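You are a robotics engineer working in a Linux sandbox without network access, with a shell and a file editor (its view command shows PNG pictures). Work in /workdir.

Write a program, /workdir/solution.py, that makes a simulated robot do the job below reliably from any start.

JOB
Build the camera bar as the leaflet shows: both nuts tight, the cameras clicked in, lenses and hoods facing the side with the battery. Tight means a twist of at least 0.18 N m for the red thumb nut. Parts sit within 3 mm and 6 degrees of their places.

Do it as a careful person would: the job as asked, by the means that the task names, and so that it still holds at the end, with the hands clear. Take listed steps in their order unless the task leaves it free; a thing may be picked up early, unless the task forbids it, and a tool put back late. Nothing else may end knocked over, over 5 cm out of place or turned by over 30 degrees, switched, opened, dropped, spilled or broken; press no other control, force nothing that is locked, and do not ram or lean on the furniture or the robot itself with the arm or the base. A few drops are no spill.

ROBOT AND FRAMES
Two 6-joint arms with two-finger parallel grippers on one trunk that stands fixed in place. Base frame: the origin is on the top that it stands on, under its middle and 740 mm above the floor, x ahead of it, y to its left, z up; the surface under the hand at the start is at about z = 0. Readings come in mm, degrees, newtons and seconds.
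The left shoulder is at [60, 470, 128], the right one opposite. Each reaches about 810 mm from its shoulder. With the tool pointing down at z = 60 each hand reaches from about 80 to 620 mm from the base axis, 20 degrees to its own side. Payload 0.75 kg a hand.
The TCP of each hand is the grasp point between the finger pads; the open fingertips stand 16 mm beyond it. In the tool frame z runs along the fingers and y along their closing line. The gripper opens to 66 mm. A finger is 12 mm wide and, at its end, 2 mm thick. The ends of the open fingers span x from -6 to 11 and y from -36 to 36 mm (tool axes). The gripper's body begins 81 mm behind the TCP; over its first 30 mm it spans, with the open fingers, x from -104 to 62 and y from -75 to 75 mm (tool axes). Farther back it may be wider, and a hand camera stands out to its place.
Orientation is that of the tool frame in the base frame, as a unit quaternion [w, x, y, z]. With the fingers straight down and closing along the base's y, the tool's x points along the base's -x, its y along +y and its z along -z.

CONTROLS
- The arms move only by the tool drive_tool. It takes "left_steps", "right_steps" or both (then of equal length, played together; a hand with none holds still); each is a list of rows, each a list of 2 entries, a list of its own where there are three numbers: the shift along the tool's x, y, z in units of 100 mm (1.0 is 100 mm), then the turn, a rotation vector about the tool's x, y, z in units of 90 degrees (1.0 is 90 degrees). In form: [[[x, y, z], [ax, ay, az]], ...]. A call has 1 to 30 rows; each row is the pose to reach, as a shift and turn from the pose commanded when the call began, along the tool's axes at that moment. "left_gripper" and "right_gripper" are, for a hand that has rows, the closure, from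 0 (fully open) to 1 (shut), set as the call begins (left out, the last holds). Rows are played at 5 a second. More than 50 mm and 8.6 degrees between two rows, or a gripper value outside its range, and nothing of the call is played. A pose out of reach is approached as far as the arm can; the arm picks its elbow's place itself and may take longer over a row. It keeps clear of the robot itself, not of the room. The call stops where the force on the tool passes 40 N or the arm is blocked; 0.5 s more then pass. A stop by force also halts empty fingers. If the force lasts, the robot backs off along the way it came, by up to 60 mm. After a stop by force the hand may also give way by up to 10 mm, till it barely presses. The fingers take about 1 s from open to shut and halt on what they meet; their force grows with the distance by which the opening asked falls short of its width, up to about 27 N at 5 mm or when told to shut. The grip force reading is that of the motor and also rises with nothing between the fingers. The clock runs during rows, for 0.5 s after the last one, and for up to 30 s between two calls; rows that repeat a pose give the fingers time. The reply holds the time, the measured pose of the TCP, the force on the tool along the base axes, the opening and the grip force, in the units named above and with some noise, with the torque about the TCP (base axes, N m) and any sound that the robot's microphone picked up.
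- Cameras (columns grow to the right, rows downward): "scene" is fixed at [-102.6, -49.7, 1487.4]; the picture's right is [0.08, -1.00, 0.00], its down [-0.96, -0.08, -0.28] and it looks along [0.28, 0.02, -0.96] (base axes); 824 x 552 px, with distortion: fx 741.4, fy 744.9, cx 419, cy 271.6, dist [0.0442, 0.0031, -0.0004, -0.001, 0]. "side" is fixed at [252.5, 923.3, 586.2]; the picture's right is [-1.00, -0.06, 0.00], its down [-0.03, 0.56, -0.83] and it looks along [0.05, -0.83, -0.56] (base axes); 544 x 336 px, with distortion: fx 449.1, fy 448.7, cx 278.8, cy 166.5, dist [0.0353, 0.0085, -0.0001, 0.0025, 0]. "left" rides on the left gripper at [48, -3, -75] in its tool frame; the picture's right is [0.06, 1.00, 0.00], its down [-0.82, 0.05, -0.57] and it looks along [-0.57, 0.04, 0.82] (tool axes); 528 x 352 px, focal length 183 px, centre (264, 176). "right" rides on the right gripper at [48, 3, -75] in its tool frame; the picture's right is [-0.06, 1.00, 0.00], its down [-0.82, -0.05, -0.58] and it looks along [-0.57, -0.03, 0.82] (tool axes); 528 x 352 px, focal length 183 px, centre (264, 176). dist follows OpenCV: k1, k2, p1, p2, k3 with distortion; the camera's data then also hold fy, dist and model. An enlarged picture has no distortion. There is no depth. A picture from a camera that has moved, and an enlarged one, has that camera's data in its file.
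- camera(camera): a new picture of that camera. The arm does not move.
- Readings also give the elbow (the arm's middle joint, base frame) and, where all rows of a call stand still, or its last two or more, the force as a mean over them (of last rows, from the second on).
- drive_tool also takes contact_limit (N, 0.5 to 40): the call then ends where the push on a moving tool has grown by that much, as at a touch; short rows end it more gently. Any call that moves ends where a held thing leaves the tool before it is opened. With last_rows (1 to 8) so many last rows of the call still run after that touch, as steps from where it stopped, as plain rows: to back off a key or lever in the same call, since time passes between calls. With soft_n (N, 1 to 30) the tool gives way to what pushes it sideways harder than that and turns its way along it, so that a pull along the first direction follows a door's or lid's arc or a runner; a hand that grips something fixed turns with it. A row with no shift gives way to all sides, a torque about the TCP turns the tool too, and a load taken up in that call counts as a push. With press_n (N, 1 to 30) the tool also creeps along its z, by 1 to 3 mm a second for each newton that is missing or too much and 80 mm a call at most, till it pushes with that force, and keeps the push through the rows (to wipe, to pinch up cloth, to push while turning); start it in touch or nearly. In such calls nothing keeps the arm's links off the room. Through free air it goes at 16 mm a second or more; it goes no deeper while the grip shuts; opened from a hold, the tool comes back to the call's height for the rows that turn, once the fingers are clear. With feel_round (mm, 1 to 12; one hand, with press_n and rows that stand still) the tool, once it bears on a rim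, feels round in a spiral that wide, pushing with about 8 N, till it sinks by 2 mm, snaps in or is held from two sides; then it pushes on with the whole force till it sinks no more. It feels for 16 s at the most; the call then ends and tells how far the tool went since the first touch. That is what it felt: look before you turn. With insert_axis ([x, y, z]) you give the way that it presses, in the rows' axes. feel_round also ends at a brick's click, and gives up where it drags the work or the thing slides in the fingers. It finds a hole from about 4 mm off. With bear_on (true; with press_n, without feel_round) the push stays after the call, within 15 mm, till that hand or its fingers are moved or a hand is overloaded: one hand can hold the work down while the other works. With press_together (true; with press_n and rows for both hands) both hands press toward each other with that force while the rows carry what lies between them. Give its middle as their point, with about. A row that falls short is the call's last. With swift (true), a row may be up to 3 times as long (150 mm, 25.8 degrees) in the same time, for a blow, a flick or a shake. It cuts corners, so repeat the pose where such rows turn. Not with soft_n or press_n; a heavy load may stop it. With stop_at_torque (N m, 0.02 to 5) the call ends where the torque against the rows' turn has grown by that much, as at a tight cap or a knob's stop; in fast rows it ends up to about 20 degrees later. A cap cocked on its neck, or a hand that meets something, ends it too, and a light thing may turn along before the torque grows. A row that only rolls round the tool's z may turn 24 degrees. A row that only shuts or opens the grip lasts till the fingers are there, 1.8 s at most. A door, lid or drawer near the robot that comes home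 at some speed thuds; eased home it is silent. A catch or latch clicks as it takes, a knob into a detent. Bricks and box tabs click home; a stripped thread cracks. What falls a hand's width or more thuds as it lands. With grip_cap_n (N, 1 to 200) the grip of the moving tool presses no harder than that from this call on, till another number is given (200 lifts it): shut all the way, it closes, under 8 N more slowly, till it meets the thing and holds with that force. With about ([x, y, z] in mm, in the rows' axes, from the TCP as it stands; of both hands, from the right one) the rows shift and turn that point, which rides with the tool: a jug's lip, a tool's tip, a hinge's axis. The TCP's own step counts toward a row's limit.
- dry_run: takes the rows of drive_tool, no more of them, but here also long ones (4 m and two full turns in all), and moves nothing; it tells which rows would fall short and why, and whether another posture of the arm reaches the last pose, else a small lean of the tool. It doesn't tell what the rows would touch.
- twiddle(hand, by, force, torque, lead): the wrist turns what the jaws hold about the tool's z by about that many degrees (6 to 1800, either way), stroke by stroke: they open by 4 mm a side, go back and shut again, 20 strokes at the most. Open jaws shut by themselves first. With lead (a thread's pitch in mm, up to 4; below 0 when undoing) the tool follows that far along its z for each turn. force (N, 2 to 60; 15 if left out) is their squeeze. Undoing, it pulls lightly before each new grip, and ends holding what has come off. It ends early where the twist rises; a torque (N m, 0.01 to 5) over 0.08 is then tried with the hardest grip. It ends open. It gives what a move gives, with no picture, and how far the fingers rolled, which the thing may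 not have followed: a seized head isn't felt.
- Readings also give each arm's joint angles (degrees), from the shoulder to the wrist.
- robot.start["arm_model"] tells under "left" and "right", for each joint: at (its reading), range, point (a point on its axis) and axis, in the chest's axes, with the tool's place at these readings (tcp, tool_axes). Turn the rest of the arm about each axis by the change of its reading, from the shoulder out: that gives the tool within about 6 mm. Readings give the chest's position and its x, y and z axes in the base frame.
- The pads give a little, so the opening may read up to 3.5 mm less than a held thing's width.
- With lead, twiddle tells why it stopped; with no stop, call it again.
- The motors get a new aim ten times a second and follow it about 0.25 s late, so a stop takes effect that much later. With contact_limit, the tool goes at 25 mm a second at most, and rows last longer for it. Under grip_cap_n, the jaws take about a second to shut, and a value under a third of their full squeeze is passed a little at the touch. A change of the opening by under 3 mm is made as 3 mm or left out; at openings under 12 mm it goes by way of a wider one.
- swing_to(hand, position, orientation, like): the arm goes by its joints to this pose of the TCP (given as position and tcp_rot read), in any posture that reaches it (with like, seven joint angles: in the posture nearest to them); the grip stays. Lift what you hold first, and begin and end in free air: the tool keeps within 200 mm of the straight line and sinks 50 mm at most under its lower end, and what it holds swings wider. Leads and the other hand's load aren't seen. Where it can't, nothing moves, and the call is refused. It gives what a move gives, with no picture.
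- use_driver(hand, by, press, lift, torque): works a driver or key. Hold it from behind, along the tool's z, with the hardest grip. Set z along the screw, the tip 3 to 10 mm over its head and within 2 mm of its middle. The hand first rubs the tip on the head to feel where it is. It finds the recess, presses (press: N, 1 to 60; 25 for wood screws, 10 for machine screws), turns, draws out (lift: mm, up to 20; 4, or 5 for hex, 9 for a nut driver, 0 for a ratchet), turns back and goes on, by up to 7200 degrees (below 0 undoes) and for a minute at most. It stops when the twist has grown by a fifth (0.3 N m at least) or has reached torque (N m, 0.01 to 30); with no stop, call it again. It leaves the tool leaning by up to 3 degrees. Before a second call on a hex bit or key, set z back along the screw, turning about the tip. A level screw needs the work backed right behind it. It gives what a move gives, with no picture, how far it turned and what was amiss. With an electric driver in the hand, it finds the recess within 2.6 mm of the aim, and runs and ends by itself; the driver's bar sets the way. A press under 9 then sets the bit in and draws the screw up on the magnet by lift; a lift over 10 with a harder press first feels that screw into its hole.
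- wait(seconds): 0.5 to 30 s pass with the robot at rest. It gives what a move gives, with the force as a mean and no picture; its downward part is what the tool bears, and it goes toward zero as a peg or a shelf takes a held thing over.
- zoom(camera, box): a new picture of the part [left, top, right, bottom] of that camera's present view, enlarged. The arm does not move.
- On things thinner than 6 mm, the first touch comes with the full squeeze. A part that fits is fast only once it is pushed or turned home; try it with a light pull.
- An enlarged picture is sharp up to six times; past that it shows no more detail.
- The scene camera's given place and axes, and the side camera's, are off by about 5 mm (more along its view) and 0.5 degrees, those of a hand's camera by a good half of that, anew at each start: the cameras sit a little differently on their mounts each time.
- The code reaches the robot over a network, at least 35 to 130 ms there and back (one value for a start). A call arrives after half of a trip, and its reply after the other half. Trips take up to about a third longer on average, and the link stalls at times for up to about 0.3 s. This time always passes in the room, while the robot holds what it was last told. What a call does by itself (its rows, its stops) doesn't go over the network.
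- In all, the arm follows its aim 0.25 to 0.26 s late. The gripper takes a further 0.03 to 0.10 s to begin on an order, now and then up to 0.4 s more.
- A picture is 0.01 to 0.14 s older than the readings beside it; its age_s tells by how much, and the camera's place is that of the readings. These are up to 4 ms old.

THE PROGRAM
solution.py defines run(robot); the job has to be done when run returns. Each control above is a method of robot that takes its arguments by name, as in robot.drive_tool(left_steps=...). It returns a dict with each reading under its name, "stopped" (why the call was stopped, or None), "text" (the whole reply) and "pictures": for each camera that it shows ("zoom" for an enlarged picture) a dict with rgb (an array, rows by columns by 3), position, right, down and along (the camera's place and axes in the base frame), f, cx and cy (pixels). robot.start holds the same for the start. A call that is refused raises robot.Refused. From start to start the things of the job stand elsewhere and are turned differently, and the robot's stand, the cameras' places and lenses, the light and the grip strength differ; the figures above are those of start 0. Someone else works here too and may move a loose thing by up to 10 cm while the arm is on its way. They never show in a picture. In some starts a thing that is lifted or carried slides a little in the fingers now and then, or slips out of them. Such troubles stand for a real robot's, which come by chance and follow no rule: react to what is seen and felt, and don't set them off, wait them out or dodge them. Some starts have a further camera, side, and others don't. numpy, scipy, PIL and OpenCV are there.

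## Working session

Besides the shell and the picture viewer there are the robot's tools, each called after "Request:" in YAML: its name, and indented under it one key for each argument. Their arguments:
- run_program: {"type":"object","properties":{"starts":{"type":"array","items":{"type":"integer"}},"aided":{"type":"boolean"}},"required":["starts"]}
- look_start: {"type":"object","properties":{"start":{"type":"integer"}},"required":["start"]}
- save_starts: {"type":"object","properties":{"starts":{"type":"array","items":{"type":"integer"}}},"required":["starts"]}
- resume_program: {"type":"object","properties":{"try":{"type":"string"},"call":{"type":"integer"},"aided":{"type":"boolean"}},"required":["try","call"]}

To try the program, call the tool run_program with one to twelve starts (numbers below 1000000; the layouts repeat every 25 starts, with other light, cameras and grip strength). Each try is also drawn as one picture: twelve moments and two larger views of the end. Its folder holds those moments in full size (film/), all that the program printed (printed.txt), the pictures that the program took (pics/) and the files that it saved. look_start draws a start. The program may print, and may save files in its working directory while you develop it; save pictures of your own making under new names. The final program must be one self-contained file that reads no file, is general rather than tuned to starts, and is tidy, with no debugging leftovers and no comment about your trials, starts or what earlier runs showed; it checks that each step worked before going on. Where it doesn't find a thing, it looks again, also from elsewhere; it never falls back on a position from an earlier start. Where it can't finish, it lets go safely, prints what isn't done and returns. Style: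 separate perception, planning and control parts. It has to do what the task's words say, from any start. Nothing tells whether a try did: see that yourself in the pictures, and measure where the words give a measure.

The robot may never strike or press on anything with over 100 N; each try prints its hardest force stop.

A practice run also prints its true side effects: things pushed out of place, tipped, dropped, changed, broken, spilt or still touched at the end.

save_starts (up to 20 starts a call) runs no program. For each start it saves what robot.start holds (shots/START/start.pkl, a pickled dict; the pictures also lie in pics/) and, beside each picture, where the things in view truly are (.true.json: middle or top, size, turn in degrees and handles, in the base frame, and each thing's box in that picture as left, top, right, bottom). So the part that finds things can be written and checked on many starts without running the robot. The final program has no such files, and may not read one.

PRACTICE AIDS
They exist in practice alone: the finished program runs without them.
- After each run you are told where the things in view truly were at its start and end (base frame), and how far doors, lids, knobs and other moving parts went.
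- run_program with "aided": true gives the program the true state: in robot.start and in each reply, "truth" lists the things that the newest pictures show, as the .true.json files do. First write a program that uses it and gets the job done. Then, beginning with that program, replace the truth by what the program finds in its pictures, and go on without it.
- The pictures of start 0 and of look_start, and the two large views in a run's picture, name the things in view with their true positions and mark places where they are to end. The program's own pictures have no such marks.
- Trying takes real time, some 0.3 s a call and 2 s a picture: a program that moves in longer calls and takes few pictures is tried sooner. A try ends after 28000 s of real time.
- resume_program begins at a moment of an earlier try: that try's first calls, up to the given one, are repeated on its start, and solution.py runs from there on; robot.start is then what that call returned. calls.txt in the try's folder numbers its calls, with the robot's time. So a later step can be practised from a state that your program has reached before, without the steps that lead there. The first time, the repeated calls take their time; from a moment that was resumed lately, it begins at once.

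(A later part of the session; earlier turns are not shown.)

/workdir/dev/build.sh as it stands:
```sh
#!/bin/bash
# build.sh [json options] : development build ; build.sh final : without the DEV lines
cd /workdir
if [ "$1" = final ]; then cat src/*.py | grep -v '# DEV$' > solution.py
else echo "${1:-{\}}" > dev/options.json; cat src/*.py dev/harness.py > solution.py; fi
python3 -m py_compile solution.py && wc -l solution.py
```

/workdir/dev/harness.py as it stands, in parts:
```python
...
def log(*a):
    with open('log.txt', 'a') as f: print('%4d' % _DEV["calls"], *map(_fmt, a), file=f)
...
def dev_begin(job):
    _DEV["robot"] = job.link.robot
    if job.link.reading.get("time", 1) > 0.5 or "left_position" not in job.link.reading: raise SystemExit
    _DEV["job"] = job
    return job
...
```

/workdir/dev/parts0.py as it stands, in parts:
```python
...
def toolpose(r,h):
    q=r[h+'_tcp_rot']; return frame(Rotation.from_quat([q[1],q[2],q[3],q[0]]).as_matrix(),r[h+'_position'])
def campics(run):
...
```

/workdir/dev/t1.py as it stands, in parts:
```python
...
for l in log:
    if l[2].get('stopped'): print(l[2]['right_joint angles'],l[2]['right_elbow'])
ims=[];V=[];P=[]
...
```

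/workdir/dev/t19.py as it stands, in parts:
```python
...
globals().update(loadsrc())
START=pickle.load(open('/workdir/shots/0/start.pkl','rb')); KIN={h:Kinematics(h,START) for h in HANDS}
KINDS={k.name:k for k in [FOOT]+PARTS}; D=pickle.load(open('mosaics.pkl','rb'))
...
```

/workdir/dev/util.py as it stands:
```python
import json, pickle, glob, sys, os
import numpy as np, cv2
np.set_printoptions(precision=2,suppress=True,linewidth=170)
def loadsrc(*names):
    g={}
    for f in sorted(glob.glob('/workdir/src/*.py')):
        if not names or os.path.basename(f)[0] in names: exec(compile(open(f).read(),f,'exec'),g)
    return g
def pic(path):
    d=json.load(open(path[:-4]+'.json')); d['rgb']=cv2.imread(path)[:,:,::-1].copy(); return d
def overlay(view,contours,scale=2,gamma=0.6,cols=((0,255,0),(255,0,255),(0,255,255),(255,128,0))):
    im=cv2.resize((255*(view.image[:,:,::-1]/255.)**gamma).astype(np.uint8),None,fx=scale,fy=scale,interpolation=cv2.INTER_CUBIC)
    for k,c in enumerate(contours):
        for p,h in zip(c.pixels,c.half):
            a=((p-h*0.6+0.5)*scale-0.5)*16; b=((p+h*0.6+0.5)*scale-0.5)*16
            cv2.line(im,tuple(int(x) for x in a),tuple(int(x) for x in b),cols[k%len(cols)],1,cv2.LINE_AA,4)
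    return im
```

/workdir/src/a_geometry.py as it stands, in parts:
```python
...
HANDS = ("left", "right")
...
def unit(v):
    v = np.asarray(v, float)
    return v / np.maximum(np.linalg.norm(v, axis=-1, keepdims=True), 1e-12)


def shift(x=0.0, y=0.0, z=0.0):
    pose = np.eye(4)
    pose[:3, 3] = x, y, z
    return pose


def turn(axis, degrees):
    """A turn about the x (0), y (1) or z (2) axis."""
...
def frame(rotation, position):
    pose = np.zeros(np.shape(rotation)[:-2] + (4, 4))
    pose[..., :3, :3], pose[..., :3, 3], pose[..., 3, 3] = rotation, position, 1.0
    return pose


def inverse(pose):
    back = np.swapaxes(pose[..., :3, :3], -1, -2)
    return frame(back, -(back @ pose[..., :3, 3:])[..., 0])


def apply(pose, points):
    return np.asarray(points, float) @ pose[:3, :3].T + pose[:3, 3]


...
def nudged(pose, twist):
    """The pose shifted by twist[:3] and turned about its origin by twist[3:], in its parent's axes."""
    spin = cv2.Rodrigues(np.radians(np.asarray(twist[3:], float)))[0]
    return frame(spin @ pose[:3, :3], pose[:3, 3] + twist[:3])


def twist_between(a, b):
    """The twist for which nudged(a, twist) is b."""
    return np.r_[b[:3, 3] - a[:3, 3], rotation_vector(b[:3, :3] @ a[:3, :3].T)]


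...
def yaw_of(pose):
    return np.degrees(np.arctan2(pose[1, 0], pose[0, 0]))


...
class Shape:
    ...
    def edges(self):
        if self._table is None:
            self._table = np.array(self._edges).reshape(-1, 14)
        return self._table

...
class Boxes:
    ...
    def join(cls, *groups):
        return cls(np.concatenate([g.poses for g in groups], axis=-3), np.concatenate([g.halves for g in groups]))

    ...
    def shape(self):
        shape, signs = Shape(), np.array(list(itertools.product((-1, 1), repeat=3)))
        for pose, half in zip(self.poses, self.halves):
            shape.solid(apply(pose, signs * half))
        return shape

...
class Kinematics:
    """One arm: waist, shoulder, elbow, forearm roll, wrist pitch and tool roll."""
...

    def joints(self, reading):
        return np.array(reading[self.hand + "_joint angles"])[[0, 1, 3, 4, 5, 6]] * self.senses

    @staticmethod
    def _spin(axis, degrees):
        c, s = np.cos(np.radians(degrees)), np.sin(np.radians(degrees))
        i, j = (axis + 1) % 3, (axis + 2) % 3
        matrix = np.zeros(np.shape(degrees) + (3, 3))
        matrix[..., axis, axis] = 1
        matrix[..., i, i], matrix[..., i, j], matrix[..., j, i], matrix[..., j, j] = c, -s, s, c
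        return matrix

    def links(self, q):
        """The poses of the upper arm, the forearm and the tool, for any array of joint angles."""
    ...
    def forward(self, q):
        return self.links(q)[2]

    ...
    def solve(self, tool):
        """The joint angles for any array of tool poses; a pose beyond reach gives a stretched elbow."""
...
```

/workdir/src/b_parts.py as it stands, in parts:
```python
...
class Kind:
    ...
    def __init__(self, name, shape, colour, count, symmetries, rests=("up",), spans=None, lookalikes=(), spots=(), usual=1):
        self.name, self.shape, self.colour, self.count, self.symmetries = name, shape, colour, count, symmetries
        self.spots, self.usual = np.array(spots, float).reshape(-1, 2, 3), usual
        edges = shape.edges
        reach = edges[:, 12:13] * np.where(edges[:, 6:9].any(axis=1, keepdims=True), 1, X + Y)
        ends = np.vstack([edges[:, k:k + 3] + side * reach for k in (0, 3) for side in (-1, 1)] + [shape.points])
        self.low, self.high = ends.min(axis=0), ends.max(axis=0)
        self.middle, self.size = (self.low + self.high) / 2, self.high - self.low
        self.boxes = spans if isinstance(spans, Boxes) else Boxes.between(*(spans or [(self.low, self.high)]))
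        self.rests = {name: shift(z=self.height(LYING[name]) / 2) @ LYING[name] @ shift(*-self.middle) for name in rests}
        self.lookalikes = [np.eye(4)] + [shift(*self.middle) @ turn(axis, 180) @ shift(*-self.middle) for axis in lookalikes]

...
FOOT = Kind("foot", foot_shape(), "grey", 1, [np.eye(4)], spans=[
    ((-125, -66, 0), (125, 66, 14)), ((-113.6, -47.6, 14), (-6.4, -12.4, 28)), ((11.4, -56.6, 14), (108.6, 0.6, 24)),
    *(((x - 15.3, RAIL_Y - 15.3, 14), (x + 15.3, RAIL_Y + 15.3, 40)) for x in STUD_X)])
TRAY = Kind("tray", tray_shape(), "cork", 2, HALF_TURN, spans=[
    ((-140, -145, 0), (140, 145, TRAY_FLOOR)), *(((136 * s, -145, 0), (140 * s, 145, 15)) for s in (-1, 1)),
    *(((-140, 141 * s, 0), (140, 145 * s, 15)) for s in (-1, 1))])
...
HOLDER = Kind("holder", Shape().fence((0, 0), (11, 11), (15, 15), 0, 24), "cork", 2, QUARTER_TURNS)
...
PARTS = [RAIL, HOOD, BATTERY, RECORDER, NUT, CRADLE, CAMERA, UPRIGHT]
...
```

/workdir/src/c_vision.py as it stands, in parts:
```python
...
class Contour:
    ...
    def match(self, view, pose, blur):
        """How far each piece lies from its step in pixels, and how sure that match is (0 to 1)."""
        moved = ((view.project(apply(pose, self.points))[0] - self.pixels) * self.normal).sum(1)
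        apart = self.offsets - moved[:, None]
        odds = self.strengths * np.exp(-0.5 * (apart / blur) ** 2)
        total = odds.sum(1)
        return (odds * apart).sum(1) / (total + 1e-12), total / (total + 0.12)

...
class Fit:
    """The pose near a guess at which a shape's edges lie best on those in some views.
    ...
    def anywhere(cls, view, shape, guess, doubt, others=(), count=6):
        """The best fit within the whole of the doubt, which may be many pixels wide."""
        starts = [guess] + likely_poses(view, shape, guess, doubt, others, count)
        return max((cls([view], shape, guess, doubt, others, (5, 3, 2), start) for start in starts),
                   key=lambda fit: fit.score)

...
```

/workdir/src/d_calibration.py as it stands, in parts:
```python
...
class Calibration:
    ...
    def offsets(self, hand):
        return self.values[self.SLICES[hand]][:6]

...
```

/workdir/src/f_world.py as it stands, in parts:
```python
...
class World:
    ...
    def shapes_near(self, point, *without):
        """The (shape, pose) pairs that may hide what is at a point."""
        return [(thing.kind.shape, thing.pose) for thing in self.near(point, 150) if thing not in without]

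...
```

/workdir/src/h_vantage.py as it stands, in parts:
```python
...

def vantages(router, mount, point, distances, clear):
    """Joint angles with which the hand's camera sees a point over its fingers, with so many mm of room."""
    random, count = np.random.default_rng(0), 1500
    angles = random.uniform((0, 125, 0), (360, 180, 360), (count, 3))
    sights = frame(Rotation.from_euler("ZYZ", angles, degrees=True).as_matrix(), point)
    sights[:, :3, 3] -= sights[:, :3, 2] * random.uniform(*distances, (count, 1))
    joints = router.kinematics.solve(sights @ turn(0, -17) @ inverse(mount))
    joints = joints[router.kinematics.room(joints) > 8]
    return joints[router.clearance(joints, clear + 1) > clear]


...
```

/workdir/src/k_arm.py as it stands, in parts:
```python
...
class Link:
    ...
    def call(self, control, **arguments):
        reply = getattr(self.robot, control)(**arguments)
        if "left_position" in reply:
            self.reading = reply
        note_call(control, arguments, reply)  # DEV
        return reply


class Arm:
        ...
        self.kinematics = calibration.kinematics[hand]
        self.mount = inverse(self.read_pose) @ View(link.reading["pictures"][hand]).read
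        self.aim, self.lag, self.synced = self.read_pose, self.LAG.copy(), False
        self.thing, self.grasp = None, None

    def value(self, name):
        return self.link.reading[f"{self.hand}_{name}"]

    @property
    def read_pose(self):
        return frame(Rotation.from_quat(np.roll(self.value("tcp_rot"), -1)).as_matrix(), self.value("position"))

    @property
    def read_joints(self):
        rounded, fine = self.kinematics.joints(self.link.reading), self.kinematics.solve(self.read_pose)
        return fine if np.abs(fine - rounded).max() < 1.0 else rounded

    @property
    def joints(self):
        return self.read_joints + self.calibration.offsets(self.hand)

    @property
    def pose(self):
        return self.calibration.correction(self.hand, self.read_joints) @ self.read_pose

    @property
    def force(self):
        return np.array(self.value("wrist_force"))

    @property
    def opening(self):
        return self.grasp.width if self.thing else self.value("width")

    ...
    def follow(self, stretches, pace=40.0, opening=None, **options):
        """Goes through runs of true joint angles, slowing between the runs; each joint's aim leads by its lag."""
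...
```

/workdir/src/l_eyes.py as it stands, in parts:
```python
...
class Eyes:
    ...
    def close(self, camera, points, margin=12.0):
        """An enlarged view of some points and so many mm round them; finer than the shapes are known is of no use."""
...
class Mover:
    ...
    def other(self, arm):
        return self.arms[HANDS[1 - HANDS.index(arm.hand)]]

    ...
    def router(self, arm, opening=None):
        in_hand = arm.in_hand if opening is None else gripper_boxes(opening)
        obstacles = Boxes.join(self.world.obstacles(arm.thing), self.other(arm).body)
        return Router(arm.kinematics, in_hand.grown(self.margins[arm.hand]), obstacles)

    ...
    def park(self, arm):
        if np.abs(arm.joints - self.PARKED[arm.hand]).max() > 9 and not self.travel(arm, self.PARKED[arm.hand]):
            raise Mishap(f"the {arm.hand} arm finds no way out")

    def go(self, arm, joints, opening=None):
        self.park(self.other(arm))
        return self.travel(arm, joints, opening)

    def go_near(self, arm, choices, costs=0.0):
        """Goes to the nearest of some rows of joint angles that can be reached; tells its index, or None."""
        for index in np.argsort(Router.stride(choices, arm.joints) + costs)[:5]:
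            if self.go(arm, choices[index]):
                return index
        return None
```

View /workdir/pics/v.png

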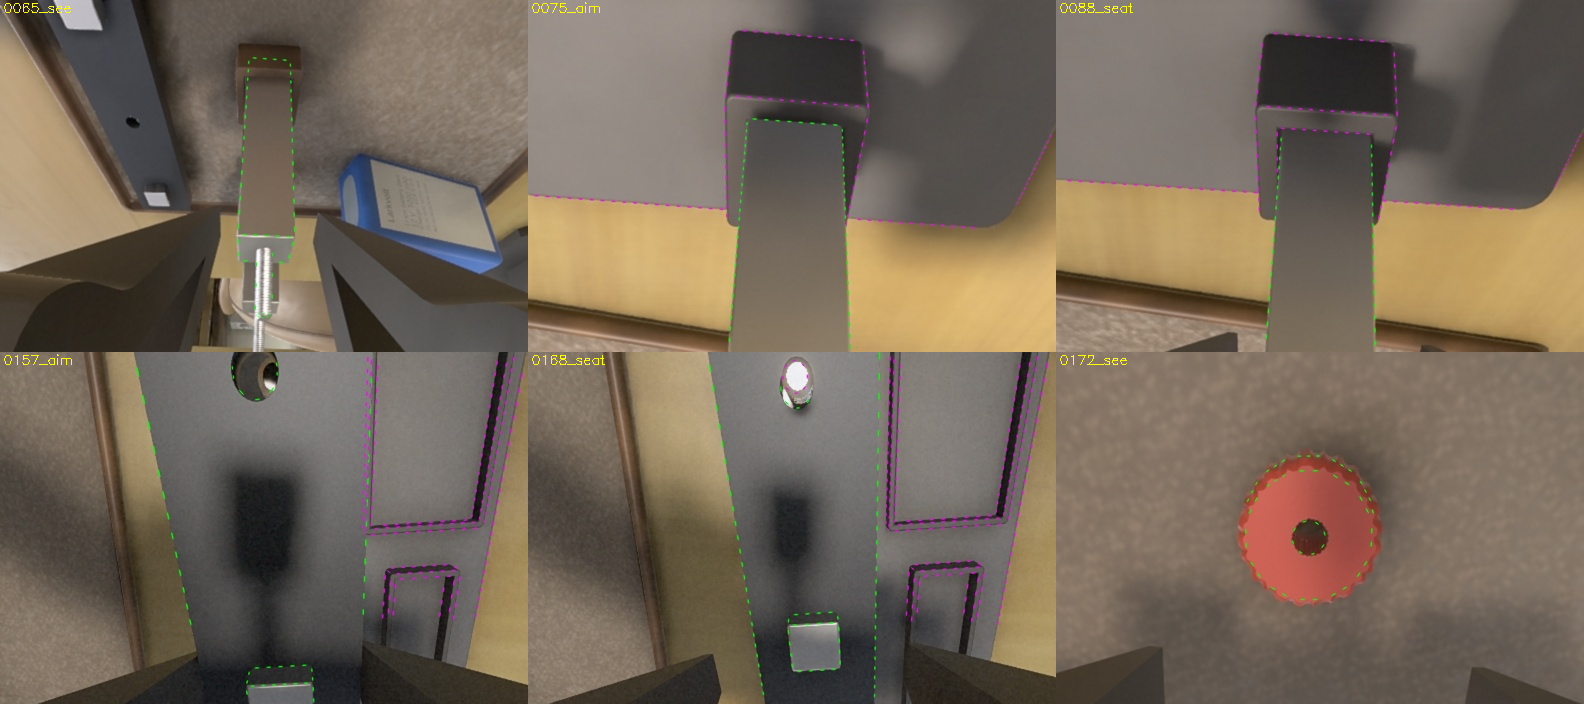

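```bash
cd /workdir; python3 - <<'E'
import pickle,numpy as np
np.set_printoptions(precision=2,suppress=True,linewidth=170)
L=pickle.load(open('runs/009_start5/log.pkl','rb'))
p=None
for tag,q,j,f,t in L[:53]:
    print('%-6s'%tag,'lag',q-j,'dj',(j-p) if p is not None else '', 'fz %.0f'%f[2]); p=j
E
```

```text
arrive lag [ 0.14 -0.2  -0.    0.16  0.15 -0.02] dj  fz 1
wait   lag [ 0.17 -0.17 -0.16  0.16  0.28 -0.  ] dj [-0.02 -0.03  0.16  0.   -0.13 -0.02] fz 2
wait   lag [ 0.14 -0.26 -0.11  0.18  0.15 -0.03] dj [ 0.02  0.09 -0.06 -0.03  0.13  0.03] fz 0
wait   lag [ 0.12 -0.26 -0.25  0.12  0.2  -0.04] dj [ 0.02  0.    0.14  0.07 -0.05  0.02] fz 0
up     lag [ 0.09 -0.3  -0.1   0.27  0.2  -0.04] dj [ 0.09  0.24 -0.03 -0.05  0.11  0.1 ] fz 2
up     lag [ 0.11 -0.22 -0.17  0.03  0.14 -0.01] dj [0.04 0.11 0.19 0.34 0.16 0.07] fz 3
up     lag [ 0.15 -0.04 -0.62  0.04  0.33  0.07] dj [ 0.02  0.02  0.57  0.09 -0.09  0.02] fz 3
up     lag [ 0.1  -0.21 -0.58  0.21  0.39 -0.05] dj [ 0.11  0.36  0.08 -0.08  0.04  0.22] fz -2
up     lag [ 0.13 -0.42 -0.46 -0.08  0.19  0.05] dj [ 0.03  0.41 -0.01  0.39  0.3  -0.  ] fz -2
down   lag [ 0.07 -0.62 -0.56 -0.18  0.07 -0.05] dj [ 0.   -0.   -0.02  0.    0.02 -0.  ] fz -3
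down   lag [ 0.02 -0.99 -0.29 -0.03 -0.3  -0.16] dj [-0.01  0.17 -0.39 -0.25  0.27  0.01] fz -2
down   lag [-0.04 -1.07 -0.44  0.06 -0.05 -0.27] dj [-0.01 -0.12  0.03 -0.19 -0.35  0.01] fz 1
down   lag [-0.09 -1.3  -0.44 -0.04 -0.24 -0.36] dj [-0.    0.03 -0.12  0.    0.09 -0.01] fz -4
down   lag [-0.11 -1.51 -0.4   0.03 -0.05  0.08] dj [-0.04  0.02 -0.16 -0.17 -0.29 -0.54] fz 1
down   lag [-0.06 -1.7  -0.5  -0.07 -0.18 -0.07] dj [-0.11 -0.01 -0.01  0.    0.03  0.04] fz -4
down   lag [-0.13 -1.91 -0.55 -0.01 -0.32 -0.19] dj [ 0.01  0.01 -0.08 -0.16  0.04  0.02] fz -2
down   lag [-0.12 -2.07 -0.69 -0.   -0.09 -0.22] dj [-0.08 -0.04  0.03 -0.11 -0.33 -0.06] fz -2
down   lag [-0.14 -2.17 -0.91 -0.12 -0.04 -0.39] dj [-0.04 -0.1   0.09  0.02 -0.15  0.07] fz -3
down   lag [-0.11 -2.45 -0.73 -0.23 -0.36 -0.4 ] dj [-0.08  0.08 -0.3   0.01  0.22 -0.09] fz -3
down   lag [-0.12 -2.5  -0.59 -0.2  -0.1  -0.45] dj [-0.05 -0.15 -0.26 -0.13 -0.35 -0.04] fz -1
down   lag [-0.14 -2.68 -0.62  0.08 -0.16 -0.12] dj [-0.04 -0.02 -0.09 -0.37 -0.04 -0.43] fz -3
down   lag [-0.15 -2.53 -0.49 -0.02  0.13 -0.03] dj [-0.04 -0.35 -0.25 -0.   -0.39 -0.2 ] fz 0
down   lag [-0.16 -2.71 -0.56 -0.13 -0.04 -0.07] dj [-0.06 -0.02 -0.05  0.01  0.06 -0.06] fz -3
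down   lag [-0.05 -2.78 -0.55 -0.27 -0.23  0.01] dj [-0.17 -0.12 -0.13  0.04  0.09 -0.18] fz -4
down   lag [-0.04 -2.59 -0.5   0.07 -0.08 -0.04] dj [-0.07 -0.39 -0.17 -0.44 -0.24 -0.04] fz 0
up     lag [ 0.06 -2.21 -0.44 -0.07  0.35  0.11] dj [-0.05 -0.18  0.06  0.24 -0.33 -0.06] fz 1
up     lag [ 0.1  -2.06 -0.23 -0.04  0.31  0.2 ] dj [ 0.02  0.05 -0.09  0.07  0.13  0.01] fz 1
up     lag [ 0.21 -1.84 -0.16 -0.05  0.11  0.36] dj [-0.04 -0.01  0.05  0.11  0.31 -0.06] fz 1
up     lag [ 0.12 -1.61 -0.09  0.07  0.22  0.3 ] dj [ 0.15 -0.03  0.05 -0.02 -0.02  0.15] fz 1
up     lag [ 0.04 -1.34 -0.26  0.18  0.12 -0.14] dj [ 0.13 -0.06  0.28 -0.02  0.21  0.54] fz -1
up     lag [ 0.02 -1.18 -0.08  0.35 -0.13 -0.22] dj [ 0.08  0.04 -0.06 -0.06  0.34  0.18] fz -2
up     lag [ 0.08 -0.95 -0.05 -0.06  0.12 -0.1 ] dj [ 0.   -0.03  0.09  0.51 -0.14 -0.02] fz 2
up     lag [ 0.1  -0.79  0.1   0.07  0.07 -0.2 ] dj [ 0.04  0.05 -0.03 -0.03  0.15  0.2 ] fz 2
up     lag [ 0.11 -0.64 -0.24  0.16  0.26 -0.15] dj [ 0.04  0.04  0.46  0.02 -0.09  0.05] fz 0
up     lag [ 0.16 -0.45 -0.15  0.2   0.31 -0.16] dj [0.01 0.01 0.04 0.06 0.05 0.11] fz 2
up     lag [ 0.24 -0.3  -0.08 -0.08  0.21  0.08] dj [-0.02  0.05  0.05  0.37  0.2  -0.15] fz 2
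up     lag [ 0.1  -0.15 -0.15  0.09  0.22 -0.18] dj [ 0.2   0.05  0.19 -0.07  0.09  0.36] fz 2
up     lag [-0.05 -0.14 -0.42  0.22  0.18 -0.18] dj [ 0.2   0.2   0.39 -0.03  0.15  0.1 ] fz -0
up     lag [ 0.05 -0.37 -0.36 -0.05 -0.11  0.13] dj [-0.04  0.42  0.06  0.38  0.38 -0.21] fz -2
up     lag [ 0.09 -0.18 -0.25  0.05  0.    0.22] dj [ 0.02  0.01  0.   -0.   -0.01  0.02] fz 1
up     lag [ 0.1  -0.15 -0.18  0.18  0.17  0.1 ] dj [ 0.06  0.18  0.05 -0.03 -0.06  0.21] fz 1
jump   lag [-0.18 -1.76 -0.85 -0.19 -0.1   0.04] dj [-0.21  0.01 -0.28 -0.44 -0.54 -0.74] fz -1
hold   lag [-0.15 -1.67 -0.95 -0.22  0.07  0.17] dj [-0.03 -0.09  0.09  0.03 -0.17 -0.13] fz -2
jump   lag [ 0.06 -0.16 -0.14  0.08  0.2   0.08] dj [0.27 0.08 0.15 0.5  0.67 0.89] fz 2
hold   lag [ 0.12 -0.15 -0.23 -0.08  0.26  0.15] dj [-0.06 -0.01  0.09  0.16 -0.06 -0.07] fz 1
jump   lag [-0.1  -2.54 -0.71 -0.3  -0.51  0.05] dj [-0.5  -0.01 -0.96 -0.98 -0.43 -1.1 ] fz -2
hold   lag [-0.04 -2.53 -0.63 -0.33 -0.43  0.11] dj [-0.06 -0.   -0.08  0.03 -0.08 -0.06] fz -3
jump   lag [ 0.22 -0.09 -0.5  -0.04  0.16  0.39] dj [ 0.46 -0.05  1.31  0.91  0.61  0.91] fz -0
hold   lag [ 0.24 -0.15 -0.41 -0.11  0.04  0.37] dj [-0.02  0.07 -0.09  0.07  0.12  0.03] fz -1
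jump   lag [-0.07 -2.72 -0.36 -0.01 -0.6  -0.05] dj [-0.65 -0.63 -1.97 -1.7  -0.96 -1.18] fz -1
hold   lag [-0.08 -2.69 -0.31  0.06 -0.59 -0.07] dj [ 0.01 -0.03 -0.05 -0.07 -0.01  0.01] fz -1
jump   lag [ 0.27 -0.24  0.13  0.14  0.11  0.43] dj [0.61 0.75 1.48 1.52 0.9  1.1 ] fz 3
hold   lag [ 0.26 -0.18 -0.2   0.07  0.29  0.42] dj [ 0.01 -0.06  0.33  0.07 -0.17  0.01] fz 2
```

```bash
cd /workdir; cat > dev/replies.py <<'E'
from util import *
import re
def replies(run):
    out=[]; L=open(run+'/replies.txt').read().split('\n')
    for a,b in zip(L[0::2],L[1::2]):
        d={'n':int(a.split()[0]),'control':a.split()[1]}
        for part in b.split(' | '):
            m=re.match(r'\s*([a-z_ ]+): (\[.*\]|[-\d.]+)$',part)
            if m: d[m.group(1)]=eval(m.group(2))
        out.append(d)
    return out
E
cd dev; cat > t20.py <<'E'
from replies import *
globals().update(loadsrc('a'))
S=pickle.load(open('/workdir/shots/0/start.pkl','rb')); KIN={h:Kinematics(h,S) for h in HANDS}
R=[r for r in replies('/workdir/runs/010_start3') if 'left_position' in r]
P=[r for r in R if 60<r['n']<140]
for k in ('right_position','right_tcp_rot','right_joint angles'):
    A=np.array([r[k] for r in P]); print(k,np.diff(A,axis=0).std(0)/1.414*(1000 if 'rot' in k else 1), A[-1]-A[0])
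np.set_printoptions(precision=3)
for h in HANDS:
    K=KIN[h]; E=[];Z2=[]
    for r in R:
        q=K.joints(r); T=frame(Rotation.from_quat(np.roll(r[h+'_tcp_rot'],-1)).as_matrix(),r[h+'_position'])
        if q[1]<-4.5: continue
        J=np.array([twist_between(K.forward(q),K.forward(q+0.01*e))/0.01 for e in np.eye(6)]).T
        e=twist_between(K.forward(q),T); E.append(e); C=J@J.T*0.029**2+np.diag([.06,.06,.06,.033,.033,.033])**2; Z2.append(e/np.sqrt(np.diag(C)))
    print(h,np.mean(E,0),np.std(E,0),np.std(Z2,0))
E
python3 t20.py
```

```text
right_position [0.11 0.05 0.06] [-5.1 -1.2  2.9]
right_tcp_rot [0.14 0.17 0.17 0.14] [ 0.  0. -0.  0.]
right_joint angles [0.   0.02 0.   0.   0.01 0.   0.01] [ 0.  -0.4  0.   0.  -0.1  0.   0.1]
left [-0.02  -0.003 -0.004 -0.009  0.009  0.042] [0.26  0.241 0.382 0.076 0.058 0.063] [0.956 1.18  1.181 1.435 1.128 1.212]
right [ 0.074  0.042  0.078  0.022 -0.033 -0.032] [0.243 0.231 0.34  0.045 0.065 0.065] [1.024 1.088 1.171 0.806 1.318 1.237]
```

```bash
cd /workdir; python3 - <<'E'
p='/workdir/src/a_geometry.py'; s=open(p).read()
s=s.replace('''    def joints(self, reading):
        return np.array(reading[self.hand + "_joint angles"])[[0, 1, 3, 4, 5, 6]] * self.senses
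''','''    def joints(self, reading):
        """The joint angles that agree best with the rounded readings of the joints and of the tool's pose."""
        rounded = np.array(reading[self.hand + "_joint angles"])[[0, 1, 3, 4, 5, 6]] * self.senses
        spin = Rotation.from_quat(np.roll(reading[self.hand + "_tcp_rot"], -1)).as_matrix()
        miss = twist_between(self.forward(rounded), frame(spin, reading[self.hand + "_position"]))
        jacobian, noise = self.jacobian(rounded), np.diag([0.09] * 3 + [0.04] * 3) / 0.03
        return rounded + jacobian.T @ np.linalg.solve(jacobian @ jacobian.T + noise ** 2, miss)

    def jacobian(self, q):
        """The tool's twist for a degree of each joint."""
        here = self.forward(q)
        return np.array([twist_between(here, moved) for moved in self.forward(q + 0.01 * np.eye(6))]).T / 0.01
''')
open(p,'w').write(s)
p='/workdir/src/k_arm.py'; s=open(p).read()
a=s.index('    @property\n    def read_pose(self):'); b=s.index('    @property\n    def force(self):')
s=s[:a]+'''    @property
    def read_joints(self):
        return self.kinematics.joints(self.link.reading)

    @property
    def read_pose(self):
        return self.kinematics.forward(self.read_joints)

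    @property
    def joints(self):
        return self.read_joints + self.calibration.offsets(self.hand)

    @property
    def pose(self):
        return self.kinematics.forward(self.joints)

'''+s[b:]
open(p,'w').write(s)
E
cat > dev/s1.py <<'E'
def script(job,extra):
    rng=np.random.default_rng(0); out={'steps':[],'views':[]}
    arm=job.arms['left']; K=arm.kinematics
    def dn(p,yaw=0,tilt=0): return shift(*p)@turn(2,yaw)@turn(1,180-tilt)
    for P in (dn([370,-100,200],-60,25),dn([300,50,200],0,0),dn([380,200,200],30,10)):
        job.mover.go(arm,K.solve(P)); L=[]
        for k in range(36):
            T=nudged(P,np.r_[rng.normal(0,1.5,2),rng.normal(0,3),rng.normal(0,0.4,3)])
            j0=arm.read_joints; a0=K.solve(arm.aim); g=K.solve(T)-arm.calibration.offsets('left')
            arm.follow([K.solve(T)],14.)
            j1=arm.read_joints
            if k%3==0: arm.link.call('wait',seconds=1.5)
            L.append((j0,a0,g,K.solve(arm.aim),j1,arm.read_joints))
        out['steps'].append(np.array(L))
    cal=job.scout.calibration; eyes=job.scout.eyes
    for arm in job.arms.values():
        job.mover.park(job.mover.other(arm))
        ch=np.vstack([vantages(job.mover.router(arm),arm.mount,job.world.foot.middle,d,40,70) for d in((180,330),(330,620))]); nov=np.full(len(ch),60.)
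        for n in range(26):
            i=job.mover.go_near(arm,ch,-60*nov); nov=np.minimum(nov,np.linalg.norm((ch-ch[i])*(1,1.5,1.5,.6,1,.3),axis=1))
            foot=cal.foot(); v=eyes.close(arm.hand,apply(foot,FOOT.shape.points),25)
            fit=Fit.anywhere(v,FOOT.shape,foot,np.diag([6,6,6,1,1,1.])**2,job.world.shapes_near(foot[:3,3],job.world.foot))
            log('view',fit.score,fit.seen,twist_between(foot,fit.pose))
            out['views'].append((arm.hand,v.joints,v.read,v.read@inverse(v.pose)@fit.pose,fit.information,fit.score,arm.read_joints-arm.kinematics.solve(arm.aim)))
    out['cal']=(cal.values,cal.foot()); _pickle.dump(out,open('out.pkl','wb'))
E
python3 - <<'E'
p='/workdir/src/h_vantage.py'; s=open(p).read()
s=s.replace("def vantages(router, mount, point, distances, clear):","def vantages(router, mount, point, distances, clear, slant=55):").replace("(0, 125, 0)","(0, 180 - slant, 0)")
open(p,'w').write(s)
E
dev/build.sh '{"resume":"/workdir/runs/010_start3/state/59.pkl","script":"/workdir/dev/s1.py"}'
```

```text
2291 solution.py
```

Request:
resume_program:
  try: "010_start3"
  call: 59

```text
start 3: the program ran to its end; ended at 620 s after 256 calls; force stops 0; side effects: none; picture: runs/011_start3/film.png
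truly, at the start (base frame, mm): camera bar foot middle [316.0, -76.0, 20.0], turned -172.0 degrees; upright middle [390.0, 365.0, 67.0], turned -90.0 degrees; upright middle [390.0, 300.0, 67.0], turned -90.0 degrees; camera rail middle [462.0, 265.0, 15.0], turned -90.0 degrees; camera cradle middle [126.0, 46.0, 10.0], turned -82.0 degrees; sun hood middle [163.0, -299.0, 14.0], turned 107.0 degrees; camera cradle middle [435.0, -457.0, 14.0], turned -168.0 degrees; sun hood middle [365.0, -345.0, 18.0], turned -90.0 degrees; camera cradle middle [73.0, -250.0, 10.0], turned -146.0 degrees; sun hood middle [271.0, -358.0, 18.0], turned 166.0 degrees; bar battery middle [287.0, 370.0, 36.0], turned -106.0 degrees; green recorder middle [256.0, 204.0, 18.0], turned -92.0 degrees; red thumb nut middle [355.0, 213.0, 12.0], turned -161.0 degrees; red thumb nut middle [214.0, 452.0, 8.0], turned -39.0 degrees; bar camera middle [560.0, -419.0, 14.0], turned -134.0 degrees; bar camera middle [454.0, -309.0, 18.0], turned -21.0 degrees
truly, at the end (base frame, mm): camera bar foot middle [316.0, -76.0, 20.0], turned -172.0 degrees; upright middle [390.0, 365.0, 67.0], turned -90.0 degrees; upright middle [390.0, 300.0, 67.0], turned -90.0 degrees; camera rail middle [462.0, 265.0, 15.0], turned -90.0 degrees; camera cradle middle [126.0, 46.0, 10.0], turned -82.0 degrees; sun hood middle [163.0, -299.0, 14.0], turned 107.0 degrees; camera cradle middle [435.0, -457.0, 14.0], turned -168.0 degrees; sun hood middle [365.0, -345.0, 18.0], turned -90.0 degrees; camera cradle middle [73.0, -250.0, 10.0], turned -146.0 degrees; sun hood middle [271.0, -358.0, 18.0], turned 166.0 degrees; bar battery middle [287.0, 370.0, 36.0], turned -106.0 degrees; green recorder middle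 [256.0, 204.0, 18.0], turned -92.0 degrees; red thumb nut middle [355.0, 213.0, 12.0], turned -161.0 degrees; red thumb nut middle [214.0, 452.0, 8.0], turned -39.0 degrees; bar camera middle [560.0, -419.0, 14.0], turned -134.0 degrees; bar camera middle [454.0, -309.0, 18.0], turned -21.0 degrees
```

```bash
cd /workdir/dev; cat > t21.py <<'E'
from util import *
globals().update(loadsrc('a'))
S=pickle.load(open('/workdir/shots/0/start.pkl','rb')); K=Kinematics('left',S)
O=pickle.load(open('/workdir/runs/011_start3/out.pkl','rb'))
for L in O['steps']:
    j0,a0,g,a1,j1,j2=L.transpose(1,0,2)
    E=np.array([twist_between(K.forward(x),K.forward(y)) for x,y in zip(g,j1)])
    print('q',g[0].round(),'cart err rms',np.sqrt((E**2).mean(0)),'creep',(j2-j1)[::3].std(0))
    for k in range(6):
        mv=(j1-j0)[:,k]; lag=(a1-j1)[:,k]; want=(g-j0)[:,k]
        up=want>0.05; dn=want<-0.05
        print('  j%d up %.2f±%.2f (%d) dn %.2f±%.2f (%d) err rms %.2f'%(k,lag[up].mean(),lag[up].std(),up.sum(),lag[dn].mean(),lag[dn].std(),dn.sum(),np.sqrt(((j1-g)[:,k]**2).mean())))
L=O['steps'][0]; j0,a0,g,a1,j1,j2=L.transpose(1,0,2)
for i in range(24): print(' '.join('want %5.2f da %5.2f mv %5.2f lag %5.2f |'%((g-j0)[i,k],(a1-a0)[i,k],(j1-j0)[i,k],(a1-j1)[i,k]) for k in (0,1,2,4)))
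E
python3 t21.py
```

```text
q [-61.  55.  11.   0.  87.  -1.] cart err rms [0.84 1.26 7.79 0.83 0.48 0.15] creep [0.02 0.31 0.45 0.02 0.25 0.02]
  j0 up 0.11±0.06 (18) dn -0.16±0.08 (15) err rms 0.08
  j1 up -0.15±0.80 (26) dn -2.71±0.67 (9) err rms 1.12
  j2 up -0.18±0.70 (2) dn -1.65±1.70 (33) err rms 2.88
  j3 up 0.14±0.13 (16) dn -0.13±0.11 (17) err rms 0.14
  j4 up 0.62±0.84 (25) dn 0.07±0.64 (8) err rms 1.28
  j5 up 0.07±0.12 (16) dn -0.24±0.17 (17) err rms 0.15
q [-60.  28.  57.  -0.  95. -59.] cart err rms [0.61 0.7  1.23 0.29 0.2  0.18] creep [0.02 0.08 0.13 0.03 0.08 0.02]
  j0 up 0.12±0.04 (17) dn -0.20±0.08 (16) err rms 0.09
  j1 up -0.21±0.17 (18) dn -2.74±0.16 (18) err rms 0.20
  j2 up 0.31±0.28 (16) dn -0.83±0.30 (20) err rms 0.31
  j3 up 0.16±0.14 (16) dn -0.12±0.13 (18) err rms 0.17
  j4 up 0.18±0.23 (19) dn -0.42±0.27 (17) err rms 0.31
  j5 up 0.08±0.14 (16) dn -0.27±0.17 (20) err rms 0.20
q [-44.  10.  84.  10.  82. -76.] cart err rms [0.71 0.73 1.24 0.15 0.13 0.18] creep [0.02 0.06 0.09 0.03 0.04 0.02]
  j0 up 0.11±0.09 (15) dn -0.18±0.13 (15) err rms 0.11
  j1 up -0.14±0.12 (16) dn -2.23±0.12 (18) err rms 0.14
  j2 up 0.11±0.22 (19) dn -0.85±0.23 (15) err rms 0.25
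  j3 up 0.30±0.14 (16) dn -0.08±0.11 (16) err rms 0.13
  j4 up 0.22±0.21 (15) dn -0.18±0.19 (21) err rms 0.24
  j5 up 0.16±0.21 (18) dn -0.22±0.16 (17) err rms 0.21
want -0.24 da -0.18 mv -0.22 lag -0.20 | want  1.94 da  0.08 mv  1.16 lag  0.18 | want -3.74 da  0.71 mv -1.13 lag -1.54 | want  2.14 da  0.17 mv  1.29 lag  0.53 |
want  0.33 da  0.69 mv  0.40 lag  0.11 | want  1.04 da  0.13 mv  0.71 lag -0.46 | want -2.55 da  0.00 mv -1.31 lag -0.17 | want  0.02 da -1.12 mv -0.32 lag -0.28 |
want -0.65 da -0.94 mv -0.64 lag -0.20 | want  0.43 da  0.22 mv -0.95 lag  0.71 | want -1.24 da -0.59 mv  2.08 lag -2.83 | want  0.45 da  0.84 mv -0.80 lag  1.36 |
want  0.27 da  0.60 mv  0.42 lag -0.01 | want  1.10 da -0.34 mv  1.07 lag -0.70 | want -3.32 da  0.59 mv -2.26 lag  0.01 | want  2.23 da  0.55 mv  2.01 lag -0.10 |
want -0.02 da -0.16 mv -0.08 lag -0.13 | want -0.22 da -1.15 mv  0.67 lag -2.99 | want -0.62 da -0.70 mv -0.69 lag  0.44 | want -1.22 da -1.13 mv -1.04 lag -0.65 |
want -0.23 da -0.26 mv -0.26 lag -0.13 | want -1.07 da -1.21 mv -0.71 lag -3.50 | want  0.07 da  0.25 mv  0.16 lag  0.52 | want  0.66 da  0.90 mv  0.44 lag -0.19 |
want -0.21 da -0.22 mv -0.30 lag -0.06 | want -0.59 da  0.00 mv -0.40 lag -3.10 | want -0.10 da -0.57 mv  0.31 lag -0.36 | want  0.52 da  0.70 mv  0.33 lag  0.18 |
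want  0.82 da  0.91 mv  0.73 lag  0.14 | want  0.02 da -0.16 mv -0.19 lag -2.98 | want -0.42 da  0.07 mv  0.30 lag -0.60 | want -0.08 da -0.82 mv -0.41 lag -0.23 |
want  0.16 da  0.12 mv  0.17 lag  0.09 | want  0.18 da  2.48 mv -0.82 lag  0.32 | want -0.72 da  0.24 mv  1.71 lag -2.07 | want -0.23 da -0.70 mv -1.17 lag  0.24 |
want -0.67 da -0.85 mv -0.64 lag -0.12 | want  0.93 da -0.40 mv  0.34 lag -0.42 | want -2.43 da  0.71 mv -0.60 lag -0.76 | want  1.45 da  0.19 mv  0.17 lag  0.26 |
want  0.21 da  0.41 mv  0.15 lag  0.15 | want  0.32 da -0.30 mv -1.07 lag  0.30 | want -1.82 da -0.23 mv  3.34 lag -4.32 | want  1.34 da  0.43 mv -1.27 lag  1.93 |
want  0.52 da  0.50 mv  0.51 lag  0.14 | want  1.60 da  0.29 mv  0.18 lag  0.41 | want -5.16 da  0.23 mv -0.95 lag -3.13 | want  1.75 da -0.50 mv  0.33 lag  1.10 |
want -0.35 da -0.60 mv -0.31 lag -0.15 | want  1.20 da -0.03 mv  1.75 lag -1.36 | want -4.21 da  0.00 mv -3.27 lag  0.13 | want  1.81 da  0.40 mv  2.02 lag -0.53 |
want  0.14 da  0.42 mv  0.20 lag  0.08 | want -0.28 da -2.17 mv -0.20 lag -3.31 | want -1.06 da -0.77 mv -1.32 lag  0.56 | want -0.13 da  0.03 mv  0.27 lag -0.73 |
want -0.66 da -0.87 mv -0.55 lag -0.25 | want -0.14 da  0.28 mv -0.63 lag -2.40 | want  0.26 da -0.27 mv  1.16 lag -0.88 | want  0.29 da  1.02 mv  0.06 lag  0.23 |
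want  0.36 da  0.71 mv  0.37 lag  0.10 | want  0.73 da  2.43 mv -1.14 lag  1.17 | want -0.91 da  0.02 mv  3.06 lag -3.92 | want -0.54 da -1.20 mv -2.44 lag  1.48 |
want -0.04 da -0.33 mv -0.07 lag -0.18 | want  2.16 da  0.38 mv  0.27 lag  1.22 | want -3.82 da  1.02 mv  2.08 lag -4.82 | want  1.33 da -1.09 mv -1.80 lag  2.15 |
want -0.18 da -0.19 mv -0.24 lag -0.13 | want  1.35 da -0.47 mv  2.75 lag -2.00 | want -5.90 da  0.00 mv -5.46 lag  0.63 | want  3.49 da  1.01 mv  3.83 lag -0.66 |
want -0.10 da -0.13 mv -0.31 lag  0.05 | want -1.17 da -1.81 mv -1.37 lag -2.44 | want -0.44 da -1.07 mv  1.16 lag -1.60 | want  0.03 da -0.04 mv -0.91 lag  0.20 |
want  0.56 da  0.57 mv  0.43 lag  0.23 | want  0.80 da  0.63 mv -1.19 lag  0.34 | want -3.10 da  0.91 mv  0.82 lag -3.01 | want  2.43 da  0.46 mv  0.22 lag  1.17 |
want  0.39 da  0.34 mv  0.41 lag  0.15 | want  2.25 da  0.73 mv  1.50 lag -0.42 | want -3.92 da  0.16 mv -2.38 lag -0.47 | want  0.99 da -0.63 mv  0.85 lag -0.31 |
want -0.55 da -0.73 mv -0.37 lag -0.21 | want  0.89 da  0.33 mv  1.12 lag -1.21 | want -1.55 da -0.41 mv -1.51 lag  0.63 | want -0.02 da -0.71 mv -0.43 lag -0.59 |
want  0.28 da  0.61 mv  0.25 lag  0.19 | want -0.39 da -1.68 mv -1.50 lag -1.39 | want -0.14 da -0.62 mv  2.61 lag -2.70 | want  1.77 da  2.43 mv  0.73 lag  1.13 |
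want -0.37 da -0.70 mv -0.31 lag -0.20 | want  0.95 da  0.55 mv -0.84 lag -0.00 | want -2.75 da  1.02 mv  2.75 lag -4.43 | want  0.79 da -0.75 mv -1.35 lag  1.73 |
```

```bash
cd /workdir/dev; grep -h -A12 '"camera bar foot"' ../shots/3/pics/*scene.true.json | tr -d ' \n' | cut -c1-300; echo; cat > t22.py <<'E'
from util import *
from scipy.optimize import least_squares
globals().update(loadsrc('a','b'))
S=pickle.load(open('/workdir/shots/0/start.pkl','rb')); KIN={h:Kinematics(h,S) for h in HANDS}
O=pickle.load(open(sys.argv[1]+'/out.pkl','rb')); V=[v for v in O['views'] if v[5]>0.6]; F0=O['cal'][1]; print(len(V),F0[:3,3],yaw_of(F0))
JIT=np.diag([0.25,0.25,0.4,0.08,0.08,0.06])**2
def torques(K,q):
    u,f,t=K.links(q); s=K.shoulder; ax=[Z,u[:3,1],f[:3,1],f[:3,0],unit(np.cross(f[:3,0],t[:3,2])),t[:3,2]]
    w=t[:3,3]-t[:3,2]*K.HAND; org=[s,s,f[:3,3],w,w,w]
    ms=[(0.8,apply(u,(20,0,210)),1),(0.75,apply(f,(170,0,0)),2),(0.9,apply(t,(-10,0,-110)),5)]
    return np.array([sum(m*np.cross(c-org[k],-Z)@ax[k] for m,c,top in ms if top>=k) for k in range(6)])*9.81e-3
TQ=[torques(KIN[v[0]],v[1]) for v in V]
def resid(p,names,show=False):
    P={}; i=3
    for h in HANDS:
        for n,k in names: P[h,n]=p[i:i+k]; i+=k
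    F=nudged(F0,np.r_[p[:2],0,0,0,p[2]]); out=[]; raw=[]
    for (h,q,read,seen,info,sc,lag),tq in zip(V,TQ):
        K=KIN[h]; g=lambda n,k: P.get((h,n),np.zeros(k))
        dq=g('off',6)+g('flex',6)*tq+g('gain',6)*np.radians(q)+g('play',6)*np.tanh((lag-[0,1.3,.3,0,0,0])/.1)
        B=shift(*K.shoulder)@nudged(np.eye(4),g('base',6))@shift(*-K.shoulder)
        cam=B@K.forward(q+dq)@inverse(K.forward(q))@read@nudged(np.eye(4),g('mount',6))
        e=twist_between(read@inverse(cam)@F,seen); raw.append(e)
        out.append(np.linalg.cholesky(np.linalg.inv(np.linalg.inv(info)+JIT)).T@e)
    if show: return np.array(raw),P,F
    return np.r_[np.concatenate(out),p[3:]/5]
for extra in ([],['flex'],['gain'],['base'],['play'],['flex','play']):
    names=[('off',6),('mount',6)]+[(e,6) for e in extra]
    r=least_squares(resid,np.zeros(3+2*sum(k for _,k in names)),args=(names,),loss='soft_l1',f_scale=2)
    raw,P,F=resid(r.x,names,True); print(extra,'cost %.0f'%r.cost,'rms',raw.std(0),'foot',apply(F,(0,0,0)),'%.1f'%yaw_of(F))
    for h in HANDS: print('    ',h,*[str(P[h,n]) for n,_ in names])
E
export OMP_NUM_THREADS=1; time python3 t22.py ../runs/011_start3
```

```text
{"time_s":0.0,"things":[{"name":"camerabarfoot","centre":[316.0,-76.0,20.0],"size":[250.0,132.0,40.0],"yaw":-172.0,"tilt":0,"foot_top_z":[0.0,40.0],"box":[405,188,504,352]},{"name":"upright","centre":[390.0,365.0,67.0],"size":[20.0,20.0,126.0],"yaw":-90.0,"tilt":0,"foot_top_z":[4.0,130.0],"box":[144

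52 [307.37 -76.29   6.8 ] -172.01235730120246
[] cost 660 rms [0.78 0.74 1.   0.27 0.25 0.19] foot [308.07 -74.11   6.8 ] -171.9
     left [-0.58 -0.4   0.05  0.76  1.78 -0.86] [-1.48  2.68  0.95  0.12 -0.23  0.24]
     right [-0.31 -0.86 -0.25  2.78  2.15  1.66] [ 2.91  4.07  0.02  0.12  0.43 -0.52]
['flex'] cost 535 rms [0.61 0.64 0.5  0.3  0.28 0.17] foot [308.25 -74.11   6.8 ] -171.9
     left [-0.56 -0.56  0.33  0.76  1.75 -0.76] [-1.23  2.82  0.67  0.14 -0.21  0.12] [-0.    0.03 -0.06 -0.22 -0.14  0.88]
     right [-0.32 -1.16 -0.33  2.74  2.1   1.6 ] [ 2.86  3.89 -0.29  0.07  0.45 -0.52] [-0.    0.05  0.04 -0.07 -0.23 -2.39]
['gain'] cost 529 rms [0.67 0.54 0.62 0.35 0.27 0.16] foot [307.   -73.83   6.8 ] -171.9
     left [-0.54 -0.7   0.48  0.76  1.63 -0.84] [-1.39  2.32  1.12  0.11 -0.23  0.16] [ 0.1   0.28 -0.06  0.07  0.08 -0.  ]
     right [-0.29 -1.08 -0.1   2.77  2.15  1.73] [ 2.95  3.81  0.31  0.11  0.43 -0.47] [ 0.1   0.4  -0.   -0.01  0.   -0.  ]
['base'] cost 107 rms [0.35 0.4  0.35 0.12 0.08 0.07] foot [311.57 -75.09   6.8 ] -171.8
     left [-0.17 -0.05 -0.05  0.76  1.56 -0.87] [-1.73 -0.47  4.61  0.03 -0.27  0.43] [-0.04  1.47  8.48  0.2   0.18 -0.17]
     right [-0.38 -0.64 -0.39  2.7   1.95  1.17] [ 2.65  1.94  2.7   0.01  0.48 -0.83] [ 0.03 -1.47  6.43  0.1   0.75 -0.39]
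['play'] cost 628 rms [0.77 0.76 0.89 0.28 0.25 0.18] foot [308.19 -74.39   6.8 ] -171.9
     left [-0.58 -0.36  0.02  0.77  1.77 -0.87] [-1.52  2.69  1.05  0.13 -0.23  0.26] [-0.01  0.03  0.01 -0.06 -0.04 -0.08]
     right [-0.34 -0.85 -0.25  2.78  2.16  1.63] [ 2.91  4.09 -0.14  0.11  0.44 -0.54] [-0.   -0.05 -0.02  0.   -0.03  0.01]
['flex', 'play'] cost 525 rms [0.59 0.65 0.5  0.3  0.27 0.17] foot [308.18 -74.19   6.8 ] -171.9
     left [-0.57 -0.54  0.34  0.75  1.75 -0.77] [-1.27  2.83  0.71  0.14 -0.21  0.14] [ 0.    0.03 -0.06 -0.2  -0.13  0.81] [ 0.    0.02  0.01 -0.01 -0.01 -0.04]
     right [-0.32 -1.2  -0.21  2.75  2.1   1.63] [ 2.93  3.9  -0.36  0.08  0.45 -0.54] [ 0.    0.06  0.01 -0.13 -0.23 -2.21] [-0.   -0.    0.02  0.05 -0.01  0.03]
real	0m55.818s
user	0m54.354s
sys	0m0.096s
```

```bash
cd /workdir; python3 - <<'E'
p='/workdir/src/b_parts.py'; s=open(p).read()
s=s.replace('''        reach = edges[:, 12:13] * np.where(edges[:, 6:9].any(axis=1, keepdims=True), 1, X + Y)
''','''        reach = edges[:, 12:13] * (1 - np.abs(unit(edges[:, 3:6] - edges[:, :3])))
''')
open(p,'w').write(s)
E
cd dev; sed -i "s/F0=O\['cal'\]\[1\];/F0=O['cal'][1]; F0[2,3]=0;/; s/for extra in (.*):/for extra in ([],['flex'],['base']):/" t22.py; python3 -c "
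from util import *
globals().update(loadsrc('a','b'))
for k in [FOOT,TRAY,HOLDER]+PARTS: print(k.name,k.low,k.high)"; export OMP_NUM_THREADS=1; python3 t22.py ../runs/011_start3
```

```text
foot [-125.  -66.    0.] [125.  66.  40.]
tray [-140. -145.    0.] [140. 145.  14.]
holder [-15. -15.   0.] [15. 15. 24.]
rail [-134.  -18.    0.] [134.  18.  21.]
hood [-29.4  -24.75   0.  ] [29.4  24.75 27.  ]
battery [-50. -14.   0.] [50. 14. 64.]
recorder [-45. -25.   0.] [45. 25. 28.]
nut [-12.8 -12.8   0. ] [12.8 12.8 15. ]
cradle [-29.4 -17.4   0. ] [29.4 17.4 20. ]
camera [-26. -14.   0.] [26. 14. 62.]
upright [-10. -10.   0.] [ 10.  10. 126.]
52 [307.37 -76.29   0.  ] -172.01235730120246
[] cost 428 rms [0.39 0.51 0.69 0.28 0.27 0.12] foot [312.21 -74.58   0.  ] -171.9
     left [-0.23  0.09  0.04  0.76  1.58 -0.75] [-1.55  0.43  3.29  0.04 -0.27  0.41]
     right [-0.74 -0.13 -0.39  2.71  1.92  1.31] [ 2.73  2.32  1.88  0.01  0.47 -0.74]
['flex'] cost 318 rms [0.41 0.44 0.48 0.25 0.21 0.12] foot [310.41 -74.37   0.  ] -171.9
     left [-0.38 -0.3   0.19  0.76  1.56 -0.82] [-1.62  0.5   3.35  0.06 -0.26  0.39] [0.   0.03 0.01 0.24 0.16 0.07]
     right [-0.56 -0.55 -0.4   2.74  1.93  1.49] [ 2.89  2.14  2.3   0.02  0.48 -0.68] [-0.    0.03  0.04  0.41  0.2  -0.94]
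['base'] cost 105 rms [0.35 0.4  0.35 0.12 0.08 0.07] foot [311.57 -75.09   0.  ] -171.8
     left [-0.17 -0.05 -0.05  0.76  1.56 -0.87] [-1.73 -0.47  4.62  0.03 -0.27  0.43] [-0.03  1.47  1.71  0.2   0.18 -0.17]
     right [-0.38 -0.64 -0.39  2.7   1.95  1.17] [ 2.65  1.93  2.71  0.01  0.48 -0.83] [ 0.03 -1.47 -0.35  0.1   0.75 -0.38]
```

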